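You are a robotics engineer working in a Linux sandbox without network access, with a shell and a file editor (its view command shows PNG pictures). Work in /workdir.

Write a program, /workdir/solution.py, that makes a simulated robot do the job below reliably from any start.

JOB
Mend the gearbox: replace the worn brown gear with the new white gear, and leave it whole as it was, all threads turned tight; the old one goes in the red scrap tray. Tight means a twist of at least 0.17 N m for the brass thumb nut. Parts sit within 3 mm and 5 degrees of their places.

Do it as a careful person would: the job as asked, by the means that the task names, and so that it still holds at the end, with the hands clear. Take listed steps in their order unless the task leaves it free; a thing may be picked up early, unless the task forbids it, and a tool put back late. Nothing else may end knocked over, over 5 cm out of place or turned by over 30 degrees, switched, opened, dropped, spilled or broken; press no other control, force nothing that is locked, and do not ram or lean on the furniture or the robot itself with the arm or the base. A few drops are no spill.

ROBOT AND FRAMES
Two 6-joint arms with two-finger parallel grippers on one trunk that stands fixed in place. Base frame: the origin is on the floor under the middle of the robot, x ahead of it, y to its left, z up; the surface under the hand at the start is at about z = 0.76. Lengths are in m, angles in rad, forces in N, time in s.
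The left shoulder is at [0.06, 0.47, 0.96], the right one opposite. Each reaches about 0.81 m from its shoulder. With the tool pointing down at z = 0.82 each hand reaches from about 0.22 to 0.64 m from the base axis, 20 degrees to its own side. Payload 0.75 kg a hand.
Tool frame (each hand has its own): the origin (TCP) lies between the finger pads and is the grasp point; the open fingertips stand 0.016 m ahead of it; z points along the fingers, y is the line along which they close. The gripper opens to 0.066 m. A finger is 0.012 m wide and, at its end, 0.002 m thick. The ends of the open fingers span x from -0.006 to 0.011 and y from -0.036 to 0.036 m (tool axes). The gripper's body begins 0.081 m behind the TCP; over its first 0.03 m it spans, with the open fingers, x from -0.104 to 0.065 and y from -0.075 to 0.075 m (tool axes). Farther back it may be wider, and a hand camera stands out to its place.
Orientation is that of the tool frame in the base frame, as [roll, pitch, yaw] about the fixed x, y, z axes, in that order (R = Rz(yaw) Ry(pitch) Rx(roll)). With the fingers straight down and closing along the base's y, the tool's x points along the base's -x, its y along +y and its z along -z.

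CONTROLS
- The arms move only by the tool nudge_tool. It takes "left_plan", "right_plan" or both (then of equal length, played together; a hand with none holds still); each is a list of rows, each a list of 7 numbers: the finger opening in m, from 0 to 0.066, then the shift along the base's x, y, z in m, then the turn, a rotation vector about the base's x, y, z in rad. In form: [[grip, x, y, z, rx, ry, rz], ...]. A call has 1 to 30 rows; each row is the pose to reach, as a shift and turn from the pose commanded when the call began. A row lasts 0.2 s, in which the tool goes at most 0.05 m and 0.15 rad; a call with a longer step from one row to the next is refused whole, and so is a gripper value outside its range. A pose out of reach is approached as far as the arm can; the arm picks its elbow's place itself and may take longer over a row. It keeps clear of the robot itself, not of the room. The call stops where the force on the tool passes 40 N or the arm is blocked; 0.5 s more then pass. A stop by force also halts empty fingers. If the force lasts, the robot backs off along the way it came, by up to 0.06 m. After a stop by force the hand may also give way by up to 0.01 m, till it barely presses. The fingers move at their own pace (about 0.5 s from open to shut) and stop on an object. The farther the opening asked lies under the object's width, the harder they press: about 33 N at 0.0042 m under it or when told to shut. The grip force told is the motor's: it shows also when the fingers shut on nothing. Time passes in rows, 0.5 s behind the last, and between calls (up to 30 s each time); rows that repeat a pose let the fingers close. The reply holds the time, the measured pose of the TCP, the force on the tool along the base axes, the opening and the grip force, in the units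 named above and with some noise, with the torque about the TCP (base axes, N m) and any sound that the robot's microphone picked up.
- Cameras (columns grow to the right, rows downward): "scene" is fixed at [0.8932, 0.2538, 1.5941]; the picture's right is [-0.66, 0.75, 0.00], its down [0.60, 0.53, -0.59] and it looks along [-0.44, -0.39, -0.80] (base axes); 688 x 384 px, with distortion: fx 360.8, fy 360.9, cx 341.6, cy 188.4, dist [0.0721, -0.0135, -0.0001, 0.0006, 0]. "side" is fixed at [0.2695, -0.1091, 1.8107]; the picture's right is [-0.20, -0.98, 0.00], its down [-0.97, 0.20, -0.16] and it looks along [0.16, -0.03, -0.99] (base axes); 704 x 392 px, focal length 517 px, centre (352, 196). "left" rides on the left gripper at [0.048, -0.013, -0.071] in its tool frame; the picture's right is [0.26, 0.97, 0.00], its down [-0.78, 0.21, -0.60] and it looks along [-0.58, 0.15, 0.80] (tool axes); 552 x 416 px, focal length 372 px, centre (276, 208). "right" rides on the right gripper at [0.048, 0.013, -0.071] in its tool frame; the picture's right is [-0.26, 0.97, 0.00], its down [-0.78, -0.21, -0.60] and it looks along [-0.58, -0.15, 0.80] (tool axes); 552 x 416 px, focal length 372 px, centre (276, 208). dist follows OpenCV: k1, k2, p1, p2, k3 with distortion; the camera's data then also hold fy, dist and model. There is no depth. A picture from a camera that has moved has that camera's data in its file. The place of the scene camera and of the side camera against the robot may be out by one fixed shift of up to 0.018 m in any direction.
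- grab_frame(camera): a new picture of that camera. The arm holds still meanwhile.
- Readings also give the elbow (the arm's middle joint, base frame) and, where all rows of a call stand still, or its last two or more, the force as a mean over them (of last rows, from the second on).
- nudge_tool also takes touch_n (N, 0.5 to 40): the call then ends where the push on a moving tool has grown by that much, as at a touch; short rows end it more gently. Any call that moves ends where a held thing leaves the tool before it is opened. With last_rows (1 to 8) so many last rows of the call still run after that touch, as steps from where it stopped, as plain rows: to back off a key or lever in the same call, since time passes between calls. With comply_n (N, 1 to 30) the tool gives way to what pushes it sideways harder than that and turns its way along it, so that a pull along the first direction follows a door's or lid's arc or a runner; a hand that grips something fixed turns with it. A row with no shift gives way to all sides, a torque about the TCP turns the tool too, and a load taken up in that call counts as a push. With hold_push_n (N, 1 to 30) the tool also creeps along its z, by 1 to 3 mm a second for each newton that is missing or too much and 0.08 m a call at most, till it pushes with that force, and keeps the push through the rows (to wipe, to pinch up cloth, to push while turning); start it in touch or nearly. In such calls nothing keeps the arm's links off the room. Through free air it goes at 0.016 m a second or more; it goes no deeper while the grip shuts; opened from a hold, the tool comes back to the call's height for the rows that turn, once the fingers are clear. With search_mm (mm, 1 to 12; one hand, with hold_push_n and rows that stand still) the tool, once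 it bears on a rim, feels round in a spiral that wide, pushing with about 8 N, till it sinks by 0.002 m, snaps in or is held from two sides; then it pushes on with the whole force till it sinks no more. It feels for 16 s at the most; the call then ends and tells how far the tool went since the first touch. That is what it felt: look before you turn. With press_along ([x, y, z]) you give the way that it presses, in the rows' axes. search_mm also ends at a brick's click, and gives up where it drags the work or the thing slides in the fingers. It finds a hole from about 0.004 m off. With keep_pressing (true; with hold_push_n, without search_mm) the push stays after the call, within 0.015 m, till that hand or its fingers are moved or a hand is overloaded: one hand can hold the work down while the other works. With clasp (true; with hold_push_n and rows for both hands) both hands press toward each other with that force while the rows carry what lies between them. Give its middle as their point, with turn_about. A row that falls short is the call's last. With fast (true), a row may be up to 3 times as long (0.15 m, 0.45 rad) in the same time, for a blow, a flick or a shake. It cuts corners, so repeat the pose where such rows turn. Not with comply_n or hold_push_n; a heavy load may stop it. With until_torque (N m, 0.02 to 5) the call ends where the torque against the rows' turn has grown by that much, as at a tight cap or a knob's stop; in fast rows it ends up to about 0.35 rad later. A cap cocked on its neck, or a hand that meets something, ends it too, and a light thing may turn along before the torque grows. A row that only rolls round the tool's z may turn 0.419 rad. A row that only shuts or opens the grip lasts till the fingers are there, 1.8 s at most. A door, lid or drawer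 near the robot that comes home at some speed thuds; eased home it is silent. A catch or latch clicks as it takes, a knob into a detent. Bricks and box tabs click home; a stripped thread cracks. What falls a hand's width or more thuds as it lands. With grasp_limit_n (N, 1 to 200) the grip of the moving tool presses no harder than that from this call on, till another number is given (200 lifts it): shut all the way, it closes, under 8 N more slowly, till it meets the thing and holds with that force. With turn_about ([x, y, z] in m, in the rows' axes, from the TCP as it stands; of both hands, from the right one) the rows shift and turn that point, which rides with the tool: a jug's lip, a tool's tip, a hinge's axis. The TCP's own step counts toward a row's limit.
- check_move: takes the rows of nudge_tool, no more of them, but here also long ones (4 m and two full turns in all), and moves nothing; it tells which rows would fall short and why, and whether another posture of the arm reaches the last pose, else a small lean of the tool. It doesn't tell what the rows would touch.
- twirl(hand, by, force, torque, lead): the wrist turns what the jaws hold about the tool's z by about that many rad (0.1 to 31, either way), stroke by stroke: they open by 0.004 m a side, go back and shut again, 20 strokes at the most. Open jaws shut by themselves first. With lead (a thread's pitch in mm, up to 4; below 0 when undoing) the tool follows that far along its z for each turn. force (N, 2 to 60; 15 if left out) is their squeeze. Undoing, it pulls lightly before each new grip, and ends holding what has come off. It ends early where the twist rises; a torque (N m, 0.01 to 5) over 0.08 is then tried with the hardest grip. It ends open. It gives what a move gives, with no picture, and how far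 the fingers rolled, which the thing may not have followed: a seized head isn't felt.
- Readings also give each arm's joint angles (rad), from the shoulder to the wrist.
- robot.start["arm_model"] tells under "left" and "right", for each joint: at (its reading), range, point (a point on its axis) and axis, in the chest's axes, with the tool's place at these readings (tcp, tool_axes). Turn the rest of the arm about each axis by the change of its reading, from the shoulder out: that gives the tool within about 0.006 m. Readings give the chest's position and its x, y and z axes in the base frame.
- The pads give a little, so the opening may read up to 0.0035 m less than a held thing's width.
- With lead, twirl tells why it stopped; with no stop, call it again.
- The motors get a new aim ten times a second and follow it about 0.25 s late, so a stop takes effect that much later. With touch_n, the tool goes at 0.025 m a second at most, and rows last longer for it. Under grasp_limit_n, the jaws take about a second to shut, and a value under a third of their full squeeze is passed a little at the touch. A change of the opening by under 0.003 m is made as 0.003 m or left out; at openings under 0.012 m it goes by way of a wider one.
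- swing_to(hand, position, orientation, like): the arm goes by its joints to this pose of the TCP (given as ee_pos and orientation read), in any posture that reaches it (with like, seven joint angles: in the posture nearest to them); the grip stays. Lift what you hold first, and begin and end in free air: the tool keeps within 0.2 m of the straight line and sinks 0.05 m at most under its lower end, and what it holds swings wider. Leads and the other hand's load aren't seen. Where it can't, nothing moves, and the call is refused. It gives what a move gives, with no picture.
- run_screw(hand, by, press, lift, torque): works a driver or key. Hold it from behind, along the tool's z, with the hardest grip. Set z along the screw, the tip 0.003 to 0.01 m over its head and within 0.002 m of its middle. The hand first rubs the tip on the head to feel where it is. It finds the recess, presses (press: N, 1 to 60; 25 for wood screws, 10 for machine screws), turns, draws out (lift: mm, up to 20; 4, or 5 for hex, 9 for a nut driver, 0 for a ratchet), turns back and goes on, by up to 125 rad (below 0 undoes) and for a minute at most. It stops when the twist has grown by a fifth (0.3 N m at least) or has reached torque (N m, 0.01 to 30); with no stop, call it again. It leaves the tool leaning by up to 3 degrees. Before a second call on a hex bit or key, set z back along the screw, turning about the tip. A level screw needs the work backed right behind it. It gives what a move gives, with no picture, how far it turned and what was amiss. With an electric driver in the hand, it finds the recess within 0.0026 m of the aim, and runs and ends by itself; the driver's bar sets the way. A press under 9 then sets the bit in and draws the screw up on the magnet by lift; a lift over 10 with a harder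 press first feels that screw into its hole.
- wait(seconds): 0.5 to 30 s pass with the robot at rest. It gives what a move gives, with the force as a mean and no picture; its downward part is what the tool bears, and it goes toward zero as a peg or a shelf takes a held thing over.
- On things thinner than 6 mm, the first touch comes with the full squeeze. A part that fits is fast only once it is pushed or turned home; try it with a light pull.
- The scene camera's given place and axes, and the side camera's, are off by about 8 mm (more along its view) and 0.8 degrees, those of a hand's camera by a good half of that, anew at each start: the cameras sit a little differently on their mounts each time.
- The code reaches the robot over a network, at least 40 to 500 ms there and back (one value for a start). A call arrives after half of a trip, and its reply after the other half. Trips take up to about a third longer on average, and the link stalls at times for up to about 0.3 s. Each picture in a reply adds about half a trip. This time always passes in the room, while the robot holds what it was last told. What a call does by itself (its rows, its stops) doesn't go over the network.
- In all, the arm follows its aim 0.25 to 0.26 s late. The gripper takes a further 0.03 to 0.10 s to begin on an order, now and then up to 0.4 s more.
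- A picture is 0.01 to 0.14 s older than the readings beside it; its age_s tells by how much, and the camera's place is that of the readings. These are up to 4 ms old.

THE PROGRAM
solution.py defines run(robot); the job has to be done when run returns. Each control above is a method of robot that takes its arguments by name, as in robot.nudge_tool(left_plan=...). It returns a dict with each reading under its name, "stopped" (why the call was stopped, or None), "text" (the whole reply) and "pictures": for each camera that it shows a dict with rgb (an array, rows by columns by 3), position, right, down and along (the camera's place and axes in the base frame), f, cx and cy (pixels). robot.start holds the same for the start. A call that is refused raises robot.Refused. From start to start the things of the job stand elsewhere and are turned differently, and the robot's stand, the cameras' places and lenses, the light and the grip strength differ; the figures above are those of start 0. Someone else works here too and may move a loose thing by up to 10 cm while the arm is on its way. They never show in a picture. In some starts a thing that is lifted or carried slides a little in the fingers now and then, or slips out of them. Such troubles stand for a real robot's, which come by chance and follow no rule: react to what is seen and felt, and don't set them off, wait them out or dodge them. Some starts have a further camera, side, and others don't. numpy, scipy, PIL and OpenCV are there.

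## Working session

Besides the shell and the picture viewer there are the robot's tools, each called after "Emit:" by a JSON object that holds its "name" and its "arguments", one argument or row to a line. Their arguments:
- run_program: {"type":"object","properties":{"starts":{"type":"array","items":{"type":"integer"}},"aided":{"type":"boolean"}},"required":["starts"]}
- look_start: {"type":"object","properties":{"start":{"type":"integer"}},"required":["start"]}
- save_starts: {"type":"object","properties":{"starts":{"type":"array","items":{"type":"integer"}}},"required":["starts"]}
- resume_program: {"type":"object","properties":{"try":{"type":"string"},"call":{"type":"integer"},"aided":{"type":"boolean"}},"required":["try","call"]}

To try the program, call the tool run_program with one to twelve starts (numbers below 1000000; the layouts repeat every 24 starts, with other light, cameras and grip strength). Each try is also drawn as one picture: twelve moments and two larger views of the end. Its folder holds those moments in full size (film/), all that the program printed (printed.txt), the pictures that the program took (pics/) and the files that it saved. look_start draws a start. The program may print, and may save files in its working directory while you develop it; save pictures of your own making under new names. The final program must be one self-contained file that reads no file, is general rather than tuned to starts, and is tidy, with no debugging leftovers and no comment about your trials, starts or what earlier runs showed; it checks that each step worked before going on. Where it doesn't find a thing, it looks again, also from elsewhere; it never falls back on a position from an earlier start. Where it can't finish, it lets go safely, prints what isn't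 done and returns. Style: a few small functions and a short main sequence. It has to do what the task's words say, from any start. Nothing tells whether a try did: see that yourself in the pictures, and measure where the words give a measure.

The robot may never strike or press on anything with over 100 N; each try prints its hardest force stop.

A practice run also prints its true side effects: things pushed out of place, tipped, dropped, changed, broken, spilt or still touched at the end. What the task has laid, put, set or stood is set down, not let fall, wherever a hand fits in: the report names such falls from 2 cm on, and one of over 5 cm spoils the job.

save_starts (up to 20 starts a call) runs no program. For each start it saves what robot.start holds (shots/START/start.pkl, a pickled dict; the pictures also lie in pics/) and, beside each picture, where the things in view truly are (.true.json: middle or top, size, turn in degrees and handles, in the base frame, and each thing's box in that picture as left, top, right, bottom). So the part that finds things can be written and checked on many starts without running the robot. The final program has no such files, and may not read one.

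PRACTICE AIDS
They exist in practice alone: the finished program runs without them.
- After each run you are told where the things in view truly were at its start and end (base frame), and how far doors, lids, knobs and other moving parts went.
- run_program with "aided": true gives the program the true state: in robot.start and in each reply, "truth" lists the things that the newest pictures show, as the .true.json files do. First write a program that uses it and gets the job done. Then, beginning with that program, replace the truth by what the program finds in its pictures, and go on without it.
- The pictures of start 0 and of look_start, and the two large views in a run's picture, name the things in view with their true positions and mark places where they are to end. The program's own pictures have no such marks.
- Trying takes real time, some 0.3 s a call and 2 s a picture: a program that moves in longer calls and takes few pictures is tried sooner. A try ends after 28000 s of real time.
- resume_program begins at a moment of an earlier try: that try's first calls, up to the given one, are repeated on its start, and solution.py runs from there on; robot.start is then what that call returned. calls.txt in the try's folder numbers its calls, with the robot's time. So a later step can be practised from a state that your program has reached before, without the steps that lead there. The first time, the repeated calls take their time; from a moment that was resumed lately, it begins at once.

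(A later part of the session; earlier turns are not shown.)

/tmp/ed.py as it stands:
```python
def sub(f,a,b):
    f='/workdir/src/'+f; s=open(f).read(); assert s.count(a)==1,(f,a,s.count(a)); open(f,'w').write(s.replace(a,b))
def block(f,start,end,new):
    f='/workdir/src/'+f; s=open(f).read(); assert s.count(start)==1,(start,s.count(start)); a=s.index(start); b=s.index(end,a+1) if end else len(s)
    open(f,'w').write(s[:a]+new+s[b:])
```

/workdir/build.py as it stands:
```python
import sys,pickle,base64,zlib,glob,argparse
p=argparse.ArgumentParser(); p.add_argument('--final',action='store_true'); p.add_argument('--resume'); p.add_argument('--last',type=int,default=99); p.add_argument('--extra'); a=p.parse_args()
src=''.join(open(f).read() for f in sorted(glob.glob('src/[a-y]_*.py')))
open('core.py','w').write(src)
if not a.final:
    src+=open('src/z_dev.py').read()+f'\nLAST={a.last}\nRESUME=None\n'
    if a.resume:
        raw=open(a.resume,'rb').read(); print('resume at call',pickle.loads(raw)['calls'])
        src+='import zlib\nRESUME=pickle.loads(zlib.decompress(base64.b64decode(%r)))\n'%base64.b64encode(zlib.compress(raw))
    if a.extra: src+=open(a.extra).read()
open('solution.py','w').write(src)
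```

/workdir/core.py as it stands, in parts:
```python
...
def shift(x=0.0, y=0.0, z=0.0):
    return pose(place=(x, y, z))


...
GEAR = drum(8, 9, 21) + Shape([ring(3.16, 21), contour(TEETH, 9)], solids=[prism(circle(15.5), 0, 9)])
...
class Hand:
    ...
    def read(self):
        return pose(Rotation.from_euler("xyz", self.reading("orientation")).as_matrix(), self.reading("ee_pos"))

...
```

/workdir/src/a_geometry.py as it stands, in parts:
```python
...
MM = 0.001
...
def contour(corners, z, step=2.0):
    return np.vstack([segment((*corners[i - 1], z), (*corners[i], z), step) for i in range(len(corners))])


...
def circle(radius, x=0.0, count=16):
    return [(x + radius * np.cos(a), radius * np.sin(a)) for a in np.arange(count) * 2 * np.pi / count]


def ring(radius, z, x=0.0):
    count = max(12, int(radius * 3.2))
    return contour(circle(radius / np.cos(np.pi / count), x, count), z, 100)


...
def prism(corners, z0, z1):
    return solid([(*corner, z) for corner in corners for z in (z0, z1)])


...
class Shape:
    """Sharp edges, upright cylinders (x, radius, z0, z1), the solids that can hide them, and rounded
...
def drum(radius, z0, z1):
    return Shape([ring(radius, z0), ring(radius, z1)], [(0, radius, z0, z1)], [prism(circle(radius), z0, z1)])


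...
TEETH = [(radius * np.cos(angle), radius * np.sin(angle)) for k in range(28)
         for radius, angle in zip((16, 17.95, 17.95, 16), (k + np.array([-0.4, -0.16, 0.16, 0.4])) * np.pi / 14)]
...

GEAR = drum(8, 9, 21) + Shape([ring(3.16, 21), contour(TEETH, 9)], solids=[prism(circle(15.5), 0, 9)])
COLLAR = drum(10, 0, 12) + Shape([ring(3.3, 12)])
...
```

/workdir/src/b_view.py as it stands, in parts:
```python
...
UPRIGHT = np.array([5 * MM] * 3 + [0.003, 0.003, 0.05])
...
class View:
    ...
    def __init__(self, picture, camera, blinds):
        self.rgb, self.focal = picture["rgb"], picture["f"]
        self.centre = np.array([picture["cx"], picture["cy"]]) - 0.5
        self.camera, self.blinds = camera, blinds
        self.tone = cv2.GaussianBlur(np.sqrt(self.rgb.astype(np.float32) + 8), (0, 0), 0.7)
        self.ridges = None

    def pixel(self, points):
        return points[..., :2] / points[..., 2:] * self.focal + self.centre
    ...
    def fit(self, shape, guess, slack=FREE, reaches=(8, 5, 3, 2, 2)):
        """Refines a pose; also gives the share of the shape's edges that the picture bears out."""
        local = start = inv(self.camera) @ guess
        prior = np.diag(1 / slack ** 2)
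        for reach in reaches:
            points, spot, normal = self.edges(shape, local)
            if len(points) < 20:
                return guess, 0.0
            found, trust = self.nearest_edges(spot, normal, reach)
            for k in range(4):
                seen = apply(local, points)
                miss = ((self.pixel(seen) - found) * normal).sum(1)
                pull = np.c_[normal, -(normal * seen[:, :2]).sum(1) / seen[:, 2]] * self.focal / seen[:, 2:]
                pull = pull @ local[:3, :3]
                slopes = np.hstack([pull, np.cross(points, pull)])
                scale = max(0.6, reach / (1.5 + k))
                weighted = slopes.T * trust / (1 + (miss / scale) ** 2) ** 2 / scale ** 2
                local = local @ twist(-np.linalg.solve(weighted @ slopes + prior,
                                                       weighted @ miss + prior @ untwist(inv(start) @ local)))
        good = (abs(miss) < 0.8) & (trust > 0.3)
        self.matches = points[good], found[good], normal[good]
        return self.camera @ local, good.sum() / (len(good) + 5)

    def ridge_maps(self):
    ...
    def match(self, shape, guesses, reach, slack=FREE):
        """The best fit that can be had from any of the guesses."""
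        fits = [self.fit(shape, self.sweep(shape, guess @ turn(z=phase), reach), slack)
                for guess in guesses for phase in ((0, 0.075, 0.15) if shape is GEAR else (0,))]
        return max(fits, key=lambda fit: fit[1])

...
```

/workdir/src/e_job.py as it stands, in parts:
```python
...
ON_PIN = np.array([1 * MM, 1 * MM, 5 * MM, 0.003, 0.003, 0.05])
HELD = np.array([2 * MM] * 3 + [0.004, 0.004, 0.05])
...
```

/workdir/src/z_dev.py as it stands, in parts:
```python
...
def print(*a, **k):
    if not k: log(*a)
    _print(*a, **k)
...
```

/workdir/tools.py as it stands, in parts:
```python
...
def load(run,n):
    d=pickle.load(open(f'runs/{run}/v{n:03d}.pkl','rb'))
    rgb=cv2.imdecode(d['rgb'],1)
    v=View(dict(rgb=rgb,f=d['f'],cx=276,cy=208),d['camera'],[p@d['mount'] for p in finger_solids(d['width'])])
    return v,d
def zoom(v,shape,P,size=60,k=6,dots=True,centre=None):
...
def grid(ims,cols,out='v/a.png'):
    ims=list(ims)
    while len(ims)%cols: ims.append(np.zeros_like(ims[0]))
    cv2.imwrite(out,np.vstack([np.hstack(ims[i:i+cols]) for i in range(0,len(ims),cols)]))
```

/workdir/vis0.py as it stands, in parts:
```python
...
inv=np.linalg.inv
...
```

```bash
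cd /workdir; cat src/e_job.py
```

```text
# ---------------------------------------------------------------- the job

SWEEP = 5.39  # the longest roll of the wrist
TIGHT = 0.17
ON_PIN = np.array([1 * MM, 1 * MM, 5 * MM, 0.003, 0.003, 0.05])
HELD = np.array([2 * MM] * 3 + [0.004, 0.004, 0.05])
SLIDES = np.array([shift(x * MM, 0, z * MM) for x in range(-12, 13) for z in range(-12, 13)])


class Job:
    """The steps of the repair. One hand does the work; the other only brings things within its reach."""

    def __init__(self, robot):
        self.hands = [Hand(robot, "right"), Hand(robot, "left")]
        self.hands[0].other, self.hands[1].other = self.hands[::-1]
        self.box = Gearbox()
        self.chart = self.tray = None
        self.refused, self.blocked = robot.Refused, []

    @property
    def hand(self):
        return self.hands[0]

    def prepare(self):
        """Finds the gearbox, gives the work to the nearer hand and charts the table."""
        for hand in self.hands:
            hand.swing(hand.facing((0.3, 0.52 * hand.sign, 1.03)))
            hand.mount = hand.find_fingers(hand.look())[0]
        find_gearbox(self.hands, self.box)
        self.hands.sort(key=lambda hand: self.farthest_nut(hand, self.box.pose))
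        calibrate(self.hand, self.box)
        self.chart = survey(self.hand, self.box)
        self.tray = red_square(self.chart, self.chart.wood())
        if self.tray is None:
            self.tray = find_tray(self.hand, self.box, self.chart.wood(), apply(self.box.pose, (0.12, -0.15, -0.086)))

    # ------------------------------------------------------------ choosing places and grips

    def farthest_nut(self, hand, frame):
        return max(hand.radius(apply(frame, (nut.x, 0, 0))) for nut in self.box.nuts)

    def effort(self, hand, target):
        """How awkward a pose of the tool is."""
        ridge = apply(inv(target), self.box.ridge())
        body = (ridge[:, 2] < -0.07) & (abs(ridge[:, 0] + 0.02) < 0.1) & (abs(ridge[:, 1]) < 0.09)
        x, y, z = untwist(inv(hand.facing(target[:3, 3])) @ target)[3:]
        return 40 * max(0, hand.stretch(target) - 0.545) + 0.15 * abs(z) + 0.5 * np.hypot(x, y) + 5 * body.any()

    def attitude(self, part):
        """The roll and the least lean with which the hand can move a part all along its pin."""
        top = self.box.on_pin(part, 0.02 if part.shape is NUT else 0.038)
        roll = wrap(heading(self.hand.facing(top[:3, 3]) @ DOWN) - heading(top))
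        if part.shape is not NUT:
            roll = np.pi * (abs(roll) > np.pi / 2)  # the jaws go across the gearbox
        return roll, min(np.arange(-0.5, 0.01, 0.01),
                         key=lambda lean: 100 * max(0, self.hand.stretch(top @ part.grasp(roll, lean)) - REACH) - lean)

    def tool_on(self, part, z):
        """The tool's pose that grips a part at this height on its pin."""
        return self.box.on_pin(part, z) @ part.grasp(*self.attitude(part))

    def standing(self, hand, place):
        """The easiest pose of the tool that stands the held part upright at a place."""
        return min((shift(*place) @ turn(z=a) @ inv(hand.hold) for a in ROUND),
                   key=lambda target: self.effort(hand, target))

    def crowding(self, part, target):
        """How many points of other things lie where the open fingers would be."""
        points = [apply(shift(*self.tray), contour(circle(62), 0)[:, :3]), apply(self.box.pose, contour(PLATE, -79)[:, :3])]
        points += [apply(other.pose, np.vstack(other.shape.edges)[:, :3]) for other in self.box.loose(part)]
        points = np.c_[apply(inv(target), np.vstack(points)), np.ones(sum(map(len, points)))]
        return sum((points @ planes.T < 5 * MM).all(1).sum() for planes in finger_solids(part.opening))

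    def pains(self, hand, part, grasp):
        return self.effort(hand, part.pose @ grasp) + 0.3 * self.crowding(part, part.pose @ grasp)

    def plate_cells(self, frame, margin):
        local = apply(inv(frame), self.chart.points)[..., :2] / MM
        return (abs(local - [62, 16]) < np.array([138, 60]) + margin / MM).all(-1)

    def free_spot(self, part, helper=None):
        """A bare place on the table where a part can be set down and picked up again."""
        points, hand = self.chart.points, self.hand
        mask = self.chart.bare() & ~self.plate_cells(self.box.pose, 0.005)
        mask &= norm(points[..., :2] - self.tray[:2], axis=-1) > 0.07
        for other in self.box.loose(part):
            mask &= norm(points[..., :2] - other.pose[:2, 3], axis=-1) > (0.07 if other.shape is COVER else 0.025)
        for place in self.blocked:
            mask &= norm(points[..., :2] - place[:2], axis=-1) > 0.03
        spare = self.chart.room(mask) - (0.07 if part.shape is COVER else 0.025)
        ridge = norm(points[..., None, :2] - self.box.ridge()[:, :2], axis=-1).min(-1)
        cost = (30 * np.maximum(0, 0.008 - spare) - 3 * np.minimum(spare, 0.03) + 5 * np.maximum(0, 0.15 - ridge)
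                + 10 * np.maximum(0, abs(hand.radius(points) - 0.39) - 0.13) + 0.3 * ridge)
        if helper:
            cost += 4 * np.maximum(0, helper.radius(points) - 0.54)
        return points.reshape(-1, 3)[cost.argmin()]

    # ------------------------------------------------------------ looking

    def inspect(self, unsure=None):
        """Makes sure where the gearbox is, from well above it."""
        hand, box = self.hand, self.box
        hand.opening = 0.066
        view = hand.look_at(box.pose[:3, 3], 0.2)
        found, share = view.track(box.shape(unsure), box.pose, UPRIGHT, 80)
        if share > 0.58:
            box.stand_at(found)
        else:
            find_gearbox([hand], box, [box.pose[:3, 3]])

    def sighted(self, view, unsure=None):
        if not sight(view, self.box, unsure):
            raise Setback("the gearbox is not where it was")
        return self.box.pose

    def check_hold(self, hand, view):
        """Measures how the held part sits in the fingers, tells whether it could, and screens the part off."""
        shape, guess = hand.part.shape, hand.tool @ hand.hold
        found, share = view.fit(shape, guess, HELD, (4, 3, 2, 2))
        merit = share + 0.06
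        for angle in sorted(np.arange(-13, 14) * 0.06, key=abs) if share < 0.8 else ():
            if abs(angle) > 0.37 and share > 0.55:
                break
            guesses = hand.tool @ SLIDES @ shift(z=0.012) @ turn(y=angle) @ shift(z=-0.012) @ hand.hold
            fit = view.fit(shape, view.choose(shape, guesses)[0], HELD, (4, 3, 2, 2))
            if fit[1] - 0.3 * min(abs(angle), 0.4) > merit:
                (found, share), merit = fit, fit[1] - 0.3 * min(abs(angle), 0.4)
        if share > 0.45:
            hand.hold = inv(hand.tool) @ found
        local = inv(hand.mount) @ hand.hold
        view.blinds = view.blinds + [planes @ inv(local) - [0, 0, 0, 2.5 * MM] for planes in shape.solids]
        return share > 0.45

    def on_its_pin(self, part, view, heights):
        """Looks for a part on its pin near these heights, and notes how high it is."""
        sight(view, self.box, part)
        seat = self.box.on_pin(part, 0)
        slack = ON_PIN * [2, 1, 1, 1, 10, 1] if part.shape is COVER else ON_PIN
        found, share = view.match(part.shape, [seat @ shift(z=z) for z in heights], 4, slack)
        place = apply(inv(seat), found[:3, 3])
        log("   ON PIN", part.name, place / MM, "%.2f tilt %.1f" % (share, np.degrees(tilt(found))))
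        if share < (0.6 if part.shape is COVER else 0.5) or norm(place[:2]) > 3 * MM:
            return False
        part.z = apply(inv(seat) @ found, (0.045 * (part.shape is COVER), 0, 0))[2]  # a cover may hang at this end
        return True

    def locate(self, part):
        """Finds out where a part has got to."""
        hand = self.hand
        part.fitted = True
        self.inspect(part)
        hand.travel(shift(z=0.03) @ self.tool_on(part, 0.02))
        part.fitted = self.on_its_pin(part, hand.look(), np.arange(part.seat, part.tip, 3 * MM))
        if not part.fitted:
            self.stage(part)

    # ------------------------------------------------------------ taking and laying down

    def close_in(self, hand, part, measure, target):
        """Brings the open fingers around a part; measure(view) gives the pose wanted."""
        hand.opening = part.opening
        hand.travel(shift(z=0.05) @ target)
        self.descend(hand, part, measure, target)

    def descend(self, hand, part, measure, target):
        hover = shift(z=0.022)
        if part.shape is NUT and part.fitted:
            hand.swing(shift(z=0.05) @ target)
        target = hand.servo(hover @ measure(hand.look()), lambda: hover @ measure(hand.look()), 1.5 * MM, 3 * MM)
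        target = inv(hover) @ target
        for leeway in np.array([2, 3, 4]) * MM:
            hand.line(target)
            miss = gap(hand.tool, target)
            if norm(miss[:2]) < leeway + 1 * MM and -leeway < miss[2] < leeway + 1.5 * MM:
                return
        raise Setback(f"the fingers don't get around the {part.name}")

    def seize(self, hand, part, found):
        hand.grip(0)
        if abs(hand.width - part.width) > 3 * MM:
            raise Setback(f"the fingers missed the {part.name}")
        hand.part, hand.hold = part, inv(hand.tool) @ found
        hand.hold[1, 3] = 0
        self.check_hold(hand, hand.look())

    def let_go(self, hand):
        part, part.pose = hand.part, hand.tool @ hand.hold
        hand.part = None
        hand.grip(min(0.066, part.opening + (0 if part.fitted else 0.01)))
        return part

    def pick(self, hand, part, grasp, slack):
        def measure(view):
            found, share = view.track(part.shape, part.pose, slack, 50)
            if share < 0.45:
                raise Setback(f"the {part.name} is not where it was")
            part.pose = level(found) if slack is UPRIGHT else found
            return part.pose @ grasp

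        self.close_in(hand, part, measure, part.pose @ grasp)
        self.seize(hand, part, part.pose)
        hand.line(shift(z=0.02) @ hand.tool)

    def set_down(self, hand, place):
        """Lowers the held part until it stands on something, and lets it go."""
        hand.travel(shift(z=0.028) @ self.standing(hand, place))
        self.check_hold(hand, hand.look())
        hand.line(shift(z=0.001 if hand is self.hand else 0.008) @ self.standing(hand, place))
        for _ in range(5):
            before = hand.tool[2, 3]
            hand.press(1)
            if hand.tool[2, 3] > before - 4 * MM:
                break
        if (hand.tool @ hand.hold)[2, 3] > place[2] + (0.006 if hand is self.hand else 0.015):
            self.blocked.append(place)
            raise Setback(f"something is in the {hand.part.name}'s way")
        part = self.let_go(hand)
        hand.line(hand.tool @ shift(z=-0.04))
        found, share = hand.look().track(part.shape, level(part.pose))
        part.pose = level(found if share > 0.45 else part.pose)

    def stage(self, part):
        """Finds a loose part and, where need be, stands it upright within the working hand's reach."""
        find_part(self.hands, self.box, part)
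        if tilt(part.pose) < 0.15 and self.hand.radius(part.pose[:3, 3]) < 0.535:
            return
        options = []
        for hand in self.hands:
            spot = self.free_spot(part, None if hand is self.hand else hand)
            for lean in np.arange(-0.6, 0.61, 0.15):
                end = min(self.effort(hand, shift(*spot) @ part.grasp(a, lean)) for a in ROUND)
                options += [(end + abs(lean) + self.pains(hand, part, grasp), hand, grasp, spot)
                            for grasp in (part.grasp(a, lean) for a in ROUND[::12 if part.shape is COVER else 1])]
        _, hand, grasp, spot = min(options, key=lambda option: option[0])
        self.pick(hand, part, grasp, FREE)
        self.set_down(hand, spot)

    def fetch(self, part):
        """Gets a part into the working hand, from the gearbox or from the table."""
        if part.fitted:
            self.unscrew(part) if part.shape is NUT else self.pull_off(part)
            return
        roll, lean = self.attitude(part)
        rolls = [roll] if part.shape is COVER else ROUND
        grasp = min((part.grasp(a, lean) for a in rolls), key=lambda grasp: self.pains(self.hand, part, grasp))
        self.pick(self.hand, part, shift(z=-2.5 * MM * (part.shape is NUT)) @ grasp, UPRIGHT)

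    # ------------------------------------------------------------ taking apart

    def close_in_on_pin(self, part):
        def measure(view):
            self.sighted(view, None if part.z == part.seat else part)
            return self.tool_on(part, part.z)

        self.inspect(part)
        self.close_in(self.hand, part, measure, self.tool_on(part, part.z))

    def pull_off(self, part):
        hand = self.hand
        self.close_in_on_pin(part)
        self.seize(hand, part, self.box.on_pin(part, part.z))
        part.fitted = False
        for _ in range(3):
            hand.line(self.over_pin(part, 0.038))
            if self.height(part) > 0.033:
                return
        raise Setback(f"the {part.name} doesn't come off")

    def centre_on(self, nut, roll):
        """Measures a nut's height, rolls the open fingers about it and brings them back if they have strayed."""
        def measure(view):
            if not self.on_its_pin(nut, view, nut.z + np.array([0, -1.5, 1.5]) * MM):
                raise Setback("the thumb nut is not on its stud")
            return self.tool_on(nut, nut.z)

        hand = self.hand
        for _ in range(3):
            if hand.axis is not None:
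                hand.relax()
                hand.roll_to(0)
                target = measure(hand.look()) @ turn(z=roll)
                hand.roll_to(roll)
                for _ in range(3):
                    miss = gap(hand.tool, target)
                    log("   NUT %.2f" % (nut.z / MM), miss[:3] / MM, np.degrees(miss[3:]))
                    if norm(miss[:2]) < 3 * MM and abs(miss[2]) < 3 * MM:
                        return
                    if norm(miss[:2]) > 7 * MM:
                        break
                    hand.line(target)
                    hand.relax()
            hand.line(shift(z=0.025) @ hand.tool)
            self.descend(hand, nut, measure, self.tool_on(nut, nut.z))
        raise Setback("the fingers don't get around the thumb nut")

    def stroke(self, nut, angle, squeeze, pace=0.415, **options):
        """Grips, turns and opens; tells whether the twist ended the turn."""
        hand, rows = self.hand, self.hand.rolling(angle, pace)
        stop = hand.send([STILL] + rows + rows[-1:] * 2, [0] * (len(rows) + 3), grasp_limit_n=squeeze, **options)
        hand.grip(nut.opening)
        return "torque grew" in (stop or "")

    def unscrew(self, nut):
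        self.close_in_on_pin(nut)
        self.centre_on(nut, 0.55)
        self.stroke(nut, -1.1, 200, 0.2)
        self.centre_on(nut, SWEEP / 2)
        for _ in range(14):
            before = nut.z
            self.stroke(nut, -SWEEP, 15)
            self.centre_on(nut, SWEEP / 2)
            if nut.z > 5 * MM and nut.z - before < 0.45 * MM and self.lift_nut(nut):
                return
        raise Setback("the thumb nut doesn't come off")

    def lift_nut(self, nut):
        hand = self.hand
        self.centre_on(nut, 0)
        self.seize(hand, nut, self.box.on_pin(nut, nut.z))
        start = hand.tool
        hand.line(shift(z=0.008) @ start)
        if hand.tool[2, 3] < start[2, 3] + 0.004:
            self.let_go(hand)
            self.centre_on(nut, SWEEP / 2)
            return False
        nut.fitted = False
        hand.line(self.over_pin(nut, 0.024))
        return True

    def take_off(self, part):
        if part.fitted:
            self.fetch(part)
            self.set_down(self.hand, self.free_spot(part))

    def in_tray(self, part):
        self.hand.opening = 0.066
        self.tray = find_tray(self.hand, self.box, self.chart.wood(), self.tray)
        return not part.fitted and norm(part.pose[:2, 3] - self.tray[:2]) < 0.04

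    def scrap(self, part):
        if not self.in_tray(part):
            self.fetch(part)
            self.set_down(self.hand, np.r_[self.tray[:2], TABLE + 0.004])
            if not self.in_tray(part):
                raise Setback("the worn gear is not in the tray")

    # ------------------------------------------------------------ putting together

    def over_pin(self, part, z):
        """The tool's pose that has the held part on its pin's axis, at a height in the gearbox."""
        frame, hold = self.box.on_pin(part, z), self.hand.hold
        if part.shape is not COVER:
            frame = frame @ turn(z=heading(self.tool_on(part, z)) - heading(frame @ inv(hold)))
        return frame @ inv(hold)

    def height(self, part):
        return (inv(self.box.pose) @ self.hand.tool @ self.hand.hold)[2, 3]

    def thread_on(self, part):
        """Gets the held part's bore over the tip of its pin."""
        hand, hover = self.hand, part.tip + 3.5 * MM

        def measure():
            view = hand.look()
            if not self.check_hold(hand, view) or apply(hand.hold, (0, 0, part.top))[2] > 11.5 * MM:
                raise Setback(f"the {part.name} sits badly in the fingers")
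            if part.shape is not COVER:
                self.sighted(view)
            return self.over_pin(part, hover)

        hand.travel(hand.raised(self.over_pin(part, 0.05)))
        for _ in range(3):
            hand.settle(shift(z=0.012) @ measure())
            hand.servo(measure(), measure, 0.6 * MM, 1.5 * MM, again=True)
            hand.line(self.over_pin(part, part.tip - 7 * MM), step=0.002)
            if self.height(part) > part.tip - 2.5 * MM:
                hand.send([STILL] * 2, hold_push_n=5, search_mm=5)
            off = norm(gap(hand.tool, self.over_pin(part, 0))[:2])
            if self.height(part) < part.tip - 2.5 * MM and off < 3 * MM:
                return
            hand.line(self.over_pin(part, part.tip + 0.018))
        raise Setback(f"the {part.name} doesn't go on")

    def press_home(self, part):
        """Lowers the held part onto its seat. A gear is turned a little till its teeth mesh, and
        the cover is drawn away from the motor, whose sleeve would catch its rim."""
        for k, wiggle in enumerate((0, 0.06, -0.06, 0.12)):
            target = self.over_pin(part, part.seat - 2 * MM)
            if part.shape is COVER:
                target = shift(*self.box.pose[:3, 0] * -(2 + k) * MM) @ target
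                self.hand.line(shift(z=0.014) @ target)
            self.hand.line(target @ turn(z=0 if part.shape is COVER else wiggle))
            if self.height(part) < part.seat + (4.5 if part.shape is KNOB else 2) * MM:
                return
        raise Setback(f"the {part.name} doesn't go home")

    def snapped(self):
        return "snap" in self.hand.heard.rpartition("pop")[2]

    def snap_on(self):
        for force in (22, 26, 30):
            if not self.snapped():
                self.hand.press(force, 10)
                self.hand.press(1, 6)
        if not self.snapped():
            raise Setback("the knob doesn't snap on")

    def screw_on(self, nut):
        before = np.inf
        for _ in range(14):
            self.centre_on(nut, -SWEEP / 2)
            if nut.z < 2.4 * MM:
                return self.tighten(nut)
            push = dict(hold_push_n=2, press_along=[0, 0, -1]) if nut.z > max(5 * MM, before - 0.3 * MM) else {}
            before = nut.z
            self.stroke(nut, SWEEP, 15, **push)
        raise Setback("the thumb nut doesn't run down")

    def tighten(self, nut):
        """Turns with the hardest grip until more than a tight nut's twist has stopped the wrist twice, then nips up."""
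        stops = 0
        for _ in range(18):
            angle, pace, torque = ((2.6, 0.1, 1.15), (0.7, 0.05, 1.15), (0.3, 0.04, 1.7))[stops]
            self.centre_on(nut, -angle / 2)
            stopped = self.stroke(nut, angle, 200, pace, until_torque=torque * TIGHT)
            log("   TIGHTEN", stops, stopped, "%.2f" % (self.hand.roll + angle / 2))
            if stops == 2:
                return
            stops += stopped
        raise Setback("the thumb nut doesn't get tight")

    def put_on(self, part):
        hand = self.hand
        if part.fitted:
            self.close_in_on_pin(part)
            if part.shape is not NUT:
                self.seize(hand, part, self.box.on_pin(part, part.z))
        else:
            if part.shape is COVER:
                hand.travel(hand.raised(self.tool_on(part, 0.03)))
                self.sighted(hand.look())
            self.fetch(part)
            self.thread_on(part)
        if part.shape is not NUT:
            self.press_home(part)
        if part.shape is KNOB:
            self.snap_on()
        part.fitted = True
        if hand.part:
            part.z = self.height(part)
            self.let_go(hand)
        if part.shape is NUT:
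            self.screw_on(part)
        hand.line(shift(z=0.04) @ hand.tool)
        if not self.on_its_pin(part, hand.look(), [part.seat]) or part.z > part.seat + 2.4 * MM:
            raise Setback(f"the {part.name} is not in its place")
        part.z = part.seat

    def withdraw(self):
        for hand in self.hands:
            hand.rest()

    # ------------------------------------------------------------ when things go wrong

    def free_hands(self):
        """Lays down what the hands hold and takes them up from the work."""
        for hand in self.hands:
            if hand.part and hand.width < hand.part.width - 5 * MM:
                self.let_go(hand)
            if hand.part:
                hand.line(shift(z=0.02) @ hand.tool)
                hand.line(hand.raised(hand.tool))
                hand.part.fitted = False
                self.set_down(hand, self.free_spot(hand.part, None if hand is self.hand else hand))
            elif not hand.resting:
                hand.grip(min(0.066, max(0.036, hand.width + 0.01)))
                hand.line(shift(z=0.04) @ hand.tool)

    def attempt(self, step, *parts):
        """Does a step; after a setback it clears up, finds the part anew and has another go."""
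        for go in range(6):
            try:
                if go:
                    self.free_hands()
                    for part in parts if step != self.stage else ():
                        self.locate(part)
                return step(*parts)
            except (Setback, self.refused) as trouble:
                reason = str(trouble)
                print(f"Setback: {reason}")
        raise Unfinished(reason)

    def give_up(self):
        for step in (self.free_hands, self.withdraw):
            try:
                step()
            except (Setback, self.refused) as trouble:
                print(f"Setback: {trouble}")


def steps(job):
    box = job.box
    off = [box.knob, *box.nuts, box.cover, box.collar]
    return ([(job.prepare,), (job.stage, box.new)]
            + [(job.take_off, part) for part in off] + [(job.scrap, box.worn)]
            + [(job.put_on, part) for part in [box.new] + off[::-1]] + [(job.withdraw,)])


def run(robot):
    job = Job(robot)
    to_do = steps(job)
    try:
        while to_do:
            job.attempt(*to_do[0])
            to_do.pop(0)
        print("The gearbox is mended.")
    except Unfinished as reason:
        names = [" ".join([step.__name__.replace("_", " ")] + [part.name for part in parts]) for step, *parts in to_do]
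        print(f"Stopped because {reason}. Not done: {', '.join(names)}.")
        job.give_up()
```

```bash
cd /workdir; cat src/z_dev.py; cat tools.py; cat lg.sh sb.sh; ls runs | tail -15; ls runs/026_start101 | head -30; cat /tmp/t1.py; du -sh runs; df -h . | tail -1
```

```text
# ================= DEV WRAPPER =================
import pickle, time, traceback, sys, base64
np.set_printoptions(precision=2, suppress=True, linewidth=170)
LOG = open('log.txt', 'w', buffering=1)
ST = dict(calls=0, pics=0, t=0.0, job=None, truth=None)
def log(*a): print('[%d p%d t%.0f]' % (ST['calls'], ST['pics'], ST['t']), *a, file=LOG)
_print = print
def print(*a, **k):
    if not k: log(*a)
    _print(*a, **k)
class Spy:
    def __init__(s, robot): s.robot = robot; s.start = robot.start; s.Refused = robot.Refused
    def __getattr__(s, name):
        def call(**kw):
            r = getattr(s.robot, name)(**kw); ST['calls'] += 1; ST['t'] = r.get('time', ST['t'])
            if name == 'grab_frame': ST['truth'] = r.get('truth')
            if r.get('stopped'): log('      STOP', r['stopped'][:150])
            snd = [l for l in r.get('text', '').split('\n') if 'sound' in l or 'heard' in l]
            if snd: log('      SOUND', snd, [(k, v) for k, v in r.items() if 'heard' in k or 'sound' in k])
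            return r
        return call
def state(h):
    job = ST['job']; T = h.tool; inbox = job.box.pose is not None and norm(T[:2, 3] - job.box.pose[:2, 3]) < .075
    L = inv(job.box.pose) @ T if inbox else T
    return '%s %s %s z%s F%s w%.1f' % (h.side[0], 'G' if inbox else 'W', np.round(L[:3, 3] * 1000, 1), np.round(np.degrees(L[:2, 2]), 1), h.reading('force'), h.width * 1000)
def trace(cls, name, show):
    f = getattr(cls, name)
    def g(s, *a, **k):
        r = f(s, *a, **k); m = show(s, r, *a, **k)
        if m: log(m)
        return r
    setattr(cls, name, g)
for n in ('line', 'settle'): trace(Hand, n, lambda s, r, T, *a, n=n, **k: '    %s miss %s %s' % (n, np.round(-gap(s.tool, T)[:3] * 1000, 1), state(s)))
trace(Hand, 'grip', lambda s, r, *a, **k: '    grip ' + state(s) + ' ff %.1f' % s.reading('finger_force'))
trace(Hand, 'send', lambda s, r, *a, **k: k and k != dict(grasp_limit_n=200) and '    send %s %s M%s q6 %.2f' % (k, state(s), s.reading('torque'), s.roll))
_check = Job.check_hold
def check_hold(s, h, v):
    DEPTH[0] += 1
    try: ok = _check(s, h, v)
    finally: DEPTH[0] -= 1
    b = v.blinds; v.blinds = b[:2]; v.fit(h.part.shape, h.tool @ h.hold, HELD / 10, (2,)); v.blinds = b
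    return ok
Job.check_hold = check_hold
trace(Job, 'check_hold', lambda s, r, h, v: '    hold %s tilt %s' % (h.hold[:3, 3] * 1000, np.degrees(h.hold[:2, 2])))
trace(Job, 'free_spot', lambda s, r, part, *a: '  spot %s %s' % (part.name, r * 1000))
_look = Hand.look
def look(s):
    v = _look(s); ST['pics'] += 1; v.number = ST['pics']; v.marks = []
    job = ST['job']
    pickle.dump(dict(rgb=cv2.imencode('.png', v.rgb)[1], f=v.focal, camera=v.camera, tool=s.tool, mount=s.mount, width=s.width, side=s.side, truth=ST['truth'],
                     box=job.box.pose, fitted=[p.fitted for p in job.box.parts], part=s.part and s.part.name, hold=s.hold, call=ST['calls'], reply={k: x for k, x in s.reply.items() if k not in ('pictures', 'text', 'truth')}), open('v%03d.pkl' % v.number, 'wb'))
    return v
Hand.look = look
MOVES = []
_line = Hand.line
def line(s, T, *a, **k):
    d = dict(side=s.side, q0=s.joints, f0=s.reading('force'), m0=s.reading('torque'), want=s.inverse(T), part=s.part and s.part.name, fitted=s.part and s.part.fitted, call=ST['calls'], model=s.model)
    r = _line(s, T, *a, **k); MOVES.append(dict(d, q1=s.joints, f1=s.reading('force'), m1=s.reading('torque'))); pickle.dump(MOVES, open('moves.pkl', 'wb'))
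    return r
Hand.line = line
DEPTH = [0]
def shape_name(shape): return {id(globals()[k]): k for k in ('GEAR', 'COLLAR', 'NUT', 'KNOB', 'COVER')}.get(id(shape), 'box' if shape.posts else 'fingers')
def overlay(v, shape, P, share):
    if not hasattr(v, 'im'): v.im = cv2.resize(v.rgb[:, :, ::-1], None, fx=1.5, fy=1.5, interpolation=cv2.INTER_CUBIC); v.n = 0
    for u in v.edges(shape, inv(v.camera) @ P)[1]: cv2.circle(v.im, tuple((((u + .5) * 1.5 - .5) * 16).astype(int)), 12, (0, 255, 0) if share > .55 else (255, 0, 255), -1, cv2.LINE_AA, 4)
    v.n += 1; cv2.putText(v.im, '%s %.2f' % (shape_name(shape), share), (5, 610 - 22 * v.n), 0, .7, (0, 255, 255), 2); cv2.imwrite('o%03d.jpg' % v.number, v.im)
def outer(name):
    f = getattr(View, name)
    def g(s, shape, *a, **k):
        DEPTH[0] += 1
        try: r = f(s, shape, *a, **k)
        finally: DEPTH[0] -= 1
        if not DEPTH[0]:
            overlay(s, shape, *r); log('      %s %s %.2f at %s tilt %.1f yaw %.1f' % (name, shape_name(shape), r[1], np.round(r[0][:3, 3] * 1000, 1), np.degrees(tilt(r[0])), np.degrees(heading(r[0]))))
        return r
    setattr(View, name, g)
for n in ('fit', 'match', 'track'): outer(n)
_spot = spot_part
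def spot_part(v, box, part):
    DEPTH[0] += 1
    try: r = _spot(v, box, part)
    finally: DEPTH[0] -= 1
    if r[0] is not None: overlay(v, part.shape, *r); log('      spot %s %.2f at %s tilt %.1f' % (part.name, r[1], np.round(r[0][:3, 3] * 1000, 1), np.degrees(tilt(r[0]))))
    return r
_sight = sight
def sight(v, box, unsure=None):
    DEPTH[0] += 1
    try: r = _sight(v, box, unsure)
    finally: DEPTH[0] -= 1
    DEPTH[0] += 1; s = v.fit(box.shape(unsure), box.pose, UPRIGHT * [.01, .01, .01, 1, 1, .01], (2,))[1]; DEPTH[0] -= 1
    overlay(v, box.shape(unsure), box.pose, s); log('      track box %.2f at %s yaw %.1f %s' % (s, np.round(box.pose[:3, 3] * 1000, 1), np.degrees(heading(box.pose)), '' if r else 'UNSURE'))
    return r
def chart_picture(job):
    c = job.chart
    with np.errstate(all='ignore'): im = np.nan_to_num(np.nanmedian(c.layers, 0)).clip(0, 255).astype(np.uint8)[:, :, ::-1].copy()
    for b in cv2.findContours(c.bare(), cv2.RETR_LIST, cv2.CHAIN_APPROX_NONE)[0]: im[b[:, 0, 1], b[:, 0, 0]] = (0, 255, 0)
    for P in [job.box.pose]: im[c.cell(apply(P, contour(PLATE, 0)[:, :3]))] = (255, 255, 0)
    for p in [p.pose[:3, 3] for p in job.box.parts if p.pose is not None and not p.fitted] + [job.tray]: cv2.circle(im, tuple(int(k) for k in c.cell(p)[::-1]), 4, (255, 0, 255), 1)
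    cv2.imwrite('chart.png', im[::-1, ::-1])
def dump(job, k):
    hs = [(h.robot, h.reply) for h in job.hands]
    def plain(o): return {a: b for a, b in o.__dict__.items() if a not in ('robot', 'reply', 'shape', 'part', 'other')}
    pickle.dump(dict(step=k, calls=ST['calls'], hands=[dict(plain(h), part=h.part and job.box.parts.index(h.part)) for h in job.hands], parts=[plain(p) for p in job.box.parts], box=job.box.pose,
                     job={a: b for a, b in job.__dict__.items() if a not in ('hands', 'box', 'chart', 'refused')}, chart=job.chart and job.chart.layers.astype(np.float16)), open('state%02d.pkl' % k, 'wb'))
def restore(robot, d):
    robot.start = dict(robot.start, arm_model={h['side']: h['model'] for h in d['hands']})
    job = Job(robot); job.hands.sort(key=lambda h: h.side != d['hands'][0]['side'])
    for p, x in zip(job.box.parts, d['parts']): p.pose, p.fitted, p.z = x['pose'], x['fitted'], x.get('z', p.z)
    for h, x in zip(job.hands, d['hands']): h.__dict__.update(x); h.part = None if x['part'] is None else job.box.parts[x['part']]
    job.box.stand_at(d['box']); job.__dict__.update(d['job'])
    if d['chart'] is not None: job.chart = Chart(); job.chart.layers = d['chart'].astype(np.float32)
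    ST['calls'] = d['calls']
    return job
def run(robot):
    import warnings; warnings.simplefilter('ignore'); cv2.setNumThreads(1)
    robot = Spy(robot); t0 = time.time()
    job = restore(robot, RESUME) if RESUME else Job(robot); ST['job'] = job
    try:
        for k, (step, *parts) in enumerate(steps(job)):
            if k < (RESUME['step'] if RESUME else 0): continue
            if k >= LAST: break
            dump(job, k); log('STEP', k, step.__name__, *[p.name for p in parts], 'real %.0f cpu %.0f' % (time.time() - t0, time.process_time()))
            (job.attempt if hasattr(job, 'attempt') else lambda f, *a: f(*a))(step, *parts)
            if job.chart: chart_picture(job)
            if k < 2: log('  offsets', np.degrees(job.hand.offsets), 'mount', job.hand.mount[:3, 3] * 1000, 'box', job.box.pose[:3, 3] * 1000, np.degrees(heading(job.box.pose)), 'tray', job.tray)
        print('DONE real %.0f' % (time.time() - t0))
    except Exception as e:
        log(traceback.format_exc()); print('FAILED in step', k, repr(e))
        if isinstance(e, Unfinished): job.give_up()
import pickle,cv2,numpy as np
from core import *
np.set_printoptions(precision=2,suppress=True,linewidth=170)
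def load(run,n):
    d=pickle.load(open(f'runs/{run}/v{n:03d}.pkl','rb'))
    rgb=cv2.imdecode(d['rgb'],1)
    v=View(dict(rgb=rgb,f=d['f'],cx=276,cy=208),d['camera'],[p@d['mount'] for p in finger_solids(d['width'])])
    return v,d
def zoom(v,shape,P,size=60,k=6,dots=True,centre=None):
    c=v.pixel(apply(inv(v.camera)@P,np.array([centre if centre is not None else (0,0,0.01)])))[0].astype(int)
    pad=np.pad(v.rgb,((200,200),(200,200),(0,0)))
    im=pad[c[1]-size+200:c[1]+size+200,c[0]-size+200:c[0]+size+200,::-1]
    im=cv2.resize(im,None,fx=k,fy=k,interpolation=cv2.INTER_CUBIC)
    if dots:
        pts,spot,normal=v.edges(shape,inv(v.camera)@P)
        found,trust=v.nearest_edges(spot,normal,2)
        good=(abs(((found-spot)*normal).sum(1))<0.8)&(trust>0.3)
        for u,g in zip(spot,good): cv2.circle(im,tuple((((u-c+size+.5)*k-.5)*16).astype(int)),24,(0,200,0) if g else (255,0,255),-1,cv2.LINE_AA,4)
    return im
def grid(ims,cols,out='v/a.png'):
    ims=list(ims)
    while len(ims)%cols: ims.append(np.zeros_like(ims[0]))
    cv2.imwrite(out,np.vstack([np.hstack(ims[i:i+cols]) for i in range(0,len(ims),cols)]))
#!/bin/bash
# lg.sh run from-pattern [lines]
sed -n "/$2/,\$p" runs/$1/log.txt | grep -v "fingers 0\|^  File\|^    [a-z~^(]\|Traceback" | cut -c1-165 | head -${3:-60}
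#!/bin/bash
# sb.sh run n-th-setback lines-before lines-after
n=$(grep -n "Setback:\|FAILED" runs/$1/log.txt | grep -v run_path | sed -n "${2}p" | cut -d: -f1)
sed -n "$((n-${3:-14})),$((n+${4:-0}))p" runs/$1/log.txt | grep -v "^ \|Trace" | sed 's/  */ /g; s/ tilt / t/; s/ yaw / y/' | cut -c1-150
025_start21
025_start22
025_start23
026_start100
026_start101
026_start102
026_start103
026_start104
026_start105
026_start106
026_start107
026_start114
026_start120
026_start121
026_start122
calls.txt
chart.png
film
film.png
log.txt
moves.pkl
o001.jpg
o002.jpg
o003.jpg
o004.jpg
o005.jpg
o006.jpg
o007.jpg
o008.jpg
o009.jpg
o010.jpg
o018.jpg
o019.jpg
o021.jpg
o022.jpg
o023.jpg
o024.jpg
o025.jpg
o026.jpg
o027.jpg
o028.jpg
o029.jpg
o030.jpg
o031.jpg
o032.jpg
import sys,time; sys.path.insert(0,'/workdir')
from tools import *
ims=[]
for run,n in (('026_start102',67),('026_start102',69),('026_start114',63),('026_start114',65),('026_start102',66),('026_start114',62)):
    v,d=load(run,n); seat=d['box']@shift(-0.046,0,0); t=time.time()
    G=[seat@shift(z=0.012)@turn(l*np.cos(a),l*np.sin(a))@shift(z=-0.004) for l in (0.2,0.4) for a in np.arange(8)*np.pi/4]
    f,s=v.match(NUT,G,6,np.array([3*MM]*3+[.1]*3)); L=inv(seat)@f
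    print(run,n,'%.2f'%s,L[:3,3]/MM,'axis',np.degrees(L[:2,2]),'%.2fs'%(time.time()-t)); ims.append(zoom(v,NUT,f,60,4))
grid(ims,3)
for n in range(5,12):
    v,d=load('026_start103',n); box=Gearbox(); sh=box.shape(); t=time.time()
    a=v.track(sh,d['box'],reach=80)
    b=v.match(sh,[d['box']@turn(z=a)@shift(z=z) for a in (-.07,0,.07) for z in (-.015,0,.015)],80,2*FREE)
    print(n,'%.2f %.2f'%(a[1],b[1]),b[0][:3,3]/MM,np.degrees([tilt(b[0]),heading(b[0])]),d['box'][:3,3]/MM,'%.2fs'%(time.time()-t))
8.4G	runs
/dev/vda        252G   11G   71G  13% /
```

```bash
cd /workdir; grep -n "Setback\|FAILED" runs/026_start101/log.txt | cut -c1-140; ./sb.sh 026_start101 2 12 0; ./sb.sh 026_start101 3 8 0
```

```text
351:[349 p102 t676] Setback: the new gear is not where it was
380:[381 p116 t734] Setback: the new gear sits badly in the fingers
421:[416 p130 t797] Setback: the new gear sits badly in the fingers
445:[441 p139 t844] Setback: the fingers missed the new gear
493:[482 p156 t920] Setback: the new gear is not in its place
518:[505 p165 t960] Setback: the new gear is not in its place
527:[505 p165 t960] FAILED in step 8 Unfinished('the new gear is not in its place')
[373 p113 t720] track GEAR 0.78 at [290.7 -95.8 759.8] t0.0 y2.5
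[374 p113 t723] line miss [ 0.4 0.9 -0.3] r W [290.5 -95.9 787.8] z[2.4 4.6] F[-0.5 -1.1 4.1] w35.6
[375 p113 t724] grip r W [290.1 -95.8 787.6] z[2.4 4.7] F[-1. -3.4 4.3] w13.9 ff 33.3
[376 p114 t724] fit GEAR 0.58 at [290.4 -95.1 759.1] t0.0 y2.9
[376 p114 t724] hold [ 1.92 0.08 28.42] t[-5.31 0.08]
[377 p114 t728] line miss [2.7 2.5 1.9] r W [292.9 -93.4 809.5] z[2.9 5.2] F[ 1.3 1.5 -5.7] w13.9
[379 p115 t731] fit GEAR 0.60 at [487.2 -73.5 913.3] t1.3 y20.0
[379 p115 t731] hold [ 1.65 0. 28.79] t[-5.29 0.11]
[379 p115 t731] track box 0.83 at [485.1 -73.5 843.6] y-99.9 
[380 p115 t734] settle miss [-1.3 -2.1 -1.4] r G [11.3 -0.8 73. ] z[-5.3 -0.2] F[-2.6 -2.8 1.6] w13.9
[381 p116 t734] fit GEAR 0.41 at [482.4 -83.4 887.7] t0.0 y22.0
[381 p116 t734] hold [ 1.65 0. 28.79] t[-5.29 0.11]
[381 p116 t734] Setback: the new gear sits badly in the fingers
[412 p128 t790] track box 0.80 at [485.4 -73.3 843.5] y-100.0 
[413 p128 t794] settle miss [1.3 2. 3.7] r G [ 8.7 1.1 67. ] z[-5.6 0.4] F[-3.6 -2.2 1.7] w14.2
[414 p129 t794] fit GEAR 0.61 at [485.5 -79. 880.8] t0.7 y18.1
[414 p129 t794] hold [-0.21 0.13 29.84] t[-5.06 0.13]
[414 p129 t794] track box 0.79 at [485. -73.8 843.5] y-99.9 
[415 p129 t797] settle miss [-0.5 -0. -0.8] r G [11. -0.3 62.4] z[-4.9 -0.1] F[2.5 1.6 2.6] w14.2
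[416 p130 t797] fit GEAR 0.45 at [483.1 -81.8 876.2] t0.2 y18.2
[416 p130 t797] hold [-0.21 0.13 29.84] t[-5.06 0.13]
[416 p130 t797] Setback: the new gear sits badly in the fingers
```

```bash
cd /workdir; cat > /tmp/t2.py <<'E'
import sys; sys.path.insert(0,'/workdir')
from tools import *
ims=[]
for n in (102,114,116,130,156,165):
    v,d=load('026_start101',n)
    if d['part']: P=d['tool']@d['hold']
    elif n>150: P=d['box']@shift(0.008,0,-0.0363)
    else: P=None
    if P is None:
        ims.append(cv2.resize(v.rgb[:,68:484,::-1],(480,480))); continue
    ims.append(zoom(v,GEAR,P,80,3,dots=False))
grid(ims,3)
E
python /tmp/t2.py; ./sb.sh 026_start101 1 4 0;  ./sb.sh 026_start101 4 8 0; ./sb.sh 026_start101 5 10 0
```

```text
[345 p100 t669] STEP 8 put_on new gear real 878 cpu 35
[347 p101 t673] track GEAR 0.66 at [333.5 -68.9 761.6] t0.0 y28.2
[348 p101 t676] settle miss [ 0.1 0.3 -2.7] r W [333.3 -69.7 809.2] z[1.3 4.8] F[1.8 0.9 3. ] w35.6
[349 p102 t676] track GEAR 0.05 at [324.9 -56.3 766.8] t0.0 y33.3
[349 p102 t676] Setback: the new gear is not where it was
[433 p136 t829] spot new gear 0.65 at [328.9 -83.8 763.2] t0.6
[435 p137 t832] track GEAR 0.63 at [329.5 -83.9 761.8] t0.6 y-0.3
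[436 p137 t836] settle miss [ 1.4 -0.6 2.4] r W [330.3 -85.4 814.5] z[2.7 4.7] F[1.1 1.4 2.3] w36.0
[437 p138 t836] track GEAR 0.71 at [329.7 -83.4 760.4] t0.0 y-0.1
[438 p138 t839] settle miss [-0.2 -0.4 -0.2] r W [329. -84.8 810.6] z[2.5 4.5] F[0.2 1. 2.8] w36.0
[439 p139 t839] track GEAR 0.63 at [329.8 -83.6 760.3] t0.0 y-0.2
[440 p139 t842] line miss [-0.4 -0.9 -0.2] r W [328.8 -85.4 788.4] z[2.5 4.1] F[ 0.2 -0.9 3. ] w36.0
[441 p139 t844] grip r W [328.9 -85.3 787.5] z[2.5 4.2] F[1.8 0.6 3.3] w0.0 ff 25.9
[441 p139 t844] Setback: the fingers missed the new gear
[477 p155 t907] fit GEAR 0.48 at [483.1 -82. 876.3] t0.2 y33.7
[477 p155 t907] hold [ 1.21 0.29 30.07] t[-4.94 -0.19]
[477 p155 t907] track box 0.78 at [485.3 -74.1 843.5] y-100.0 
[478 p155 t910] line miss [-0.4 -0.7 -1.5] r G [10.1 -0.1 51.6] z[-5. 0.1] F[ 8.9 7.9 -0.4] w13.9
[479 p155 t915] line miss [ 0.1 -1.1 3.7] r G [10.5 0.5 -6.2] z[-4.9 0. ] F[ 4.1 4.1 11.4] w13.9
[480 p155 t916] grip r G [ 12.3 -0.8 -14.7] z[-4.7 -0. ] F[1.6 1.3 3.4] w35.6 ff 0.0
[481 p155 t920] line miss [2.8 2.6 2.1] r G [ 9.2 1.5 27.4] z[-4.7 0. ] F[ 1.7 0.2 -6.1] w35.6
[482 p156 t920] track box 0.78 at [485.6 -73.9 843.5] y-100.1 
[482 p156 t920] match GEAR 0.66 at [483.4 -82.6 808.3] t0.0 y-97.7
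[482 p156 t920] ON PIN new gear [ 0.95 -0.61 -35.21] 0.66 t0.0
[482 p156 t920] Setback: the new gear is not in its place
```

View /workdir/v/a.png

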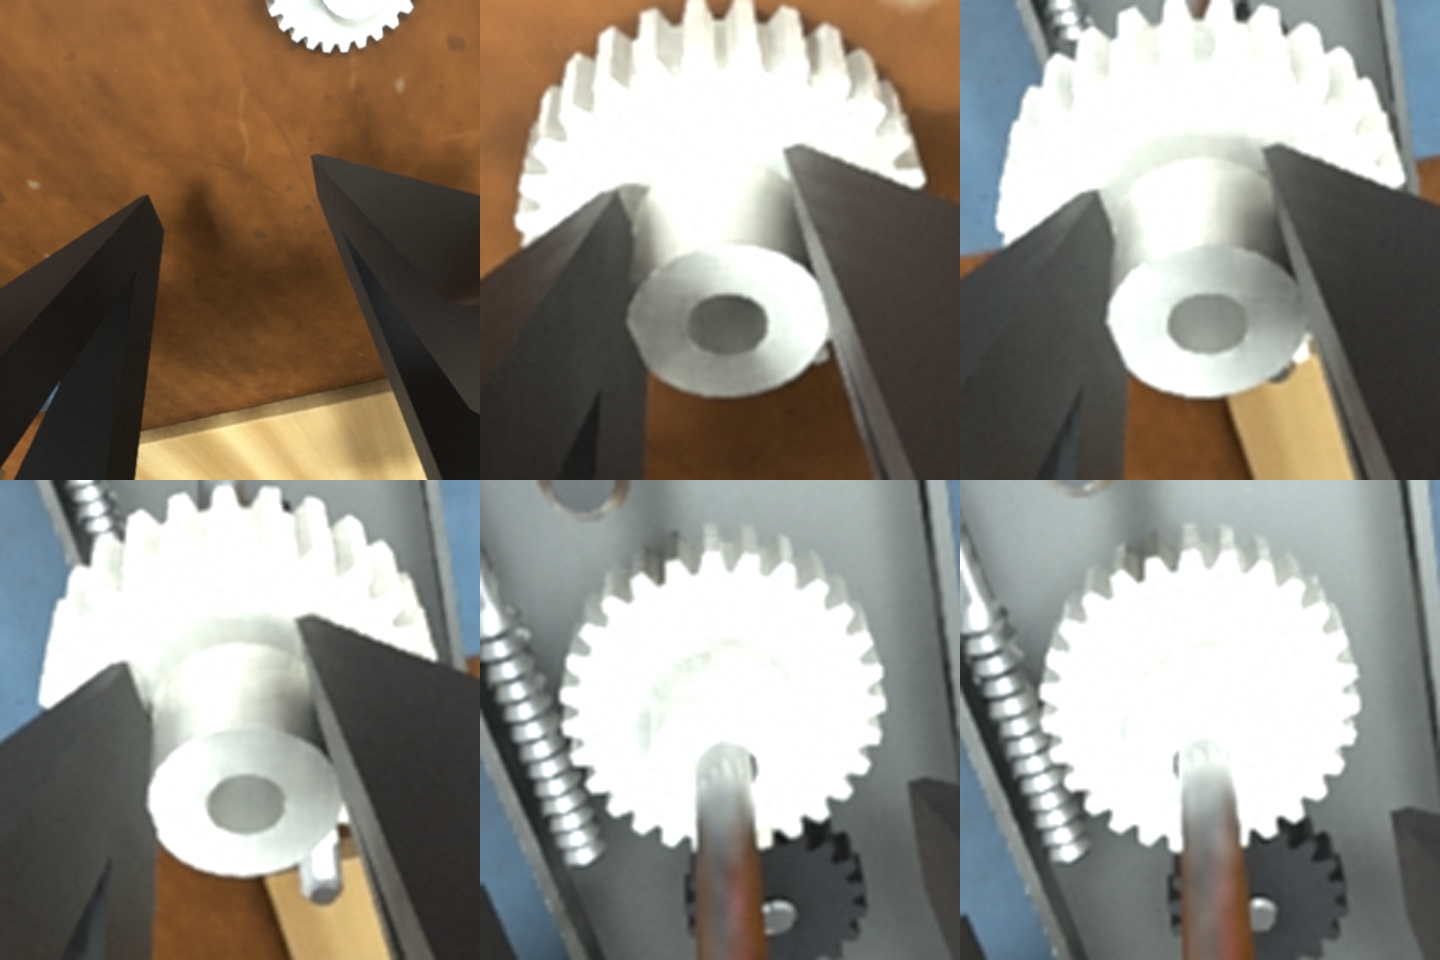

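```bash
cd /workdir; cp -r src old/src_026; cat > /tmp/e1.py <<'E'
exec(open('/tmp/ed.py').read())
sub('a_geometry.py','''GEAR = drum(8, 9, 21) + Shape([ring(3.16, 21), contour(TEETH, 9)], solids=[prism(circle(15.5), 0, 9)])''',
'''GEAR = drum(8, 9, 21) + Shape([ring(3.16, 21), contour(TEETH, 9), contour(TEETH, 0)[2::4]],
                              solids=[prism(circle(15.5), 0, 9)])''')
sub('b_view.py','''        self.ridges = None

''','''        self.glare = cv2.erode(self.rgb.min(2), np.ones((3, 3))) > 232
        self.ridges = None

''')
sub('b_view.py','''        return self.camera @ local, good.sum() / (len(good) + 5)
''','''        column, row = spot.round().astype(int).T
        washed_out = self.glare[row, column] & ~good
        return self.camera @ local, good.sum() / (len(good) - 0.65 * washed_out.sum() + 5)
''')
E
python /tmp/e1.py; python build.py; cat > /tmp/t3.py <<'E'
import sys; sys.path.insert(0,'/workdir')
from tools import *
ims=[]
for n in (114,116,130,156,165,137):
    v,d=load('026_start101',n)
    if d['part']: P=d['tool']@d['hold']; f,s=v.fit(GEAR,P,HELD,(4,3,2,2)); L=inv(d['tool'])@f
    elif n>150: P=d['box']@shift(0.008,0,-0.0363); f,s=v.match(GEAR,[P],4,ON_PIN); L=inv(d['box'])@f
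    else: f,s=v.match(GEAR,[shift(.3295,-.0839,.76)],10,UPRIGHT); L=f
    print(n,'%.2f'%s,L[:3,3]/MM)
    ims.append(zoom(v,GEAR,f,80,3))
grid(ims,3)
print(len(contour(TEETH,0)), np.round(norm(contour(TEETH,0)[:8,:2],axis=1)*1000,1))
E
python /tmp/t3.py
```

```text
114 0.70 [ 1.61 -0.02 28.82]
116 0.66 [ 1.65  0.01 28.79]
130 0.70 [-0.45  0.06 30.13]
156 0.75 [  8.58  -0.36 -35.37]
165 0.67 [  9.    -0.02 -34.83]
137 0.71 [329.52 -83.68 761.56]
112 [16.  17.  17.9 17.  16.  17.  17.9 17. ]
```

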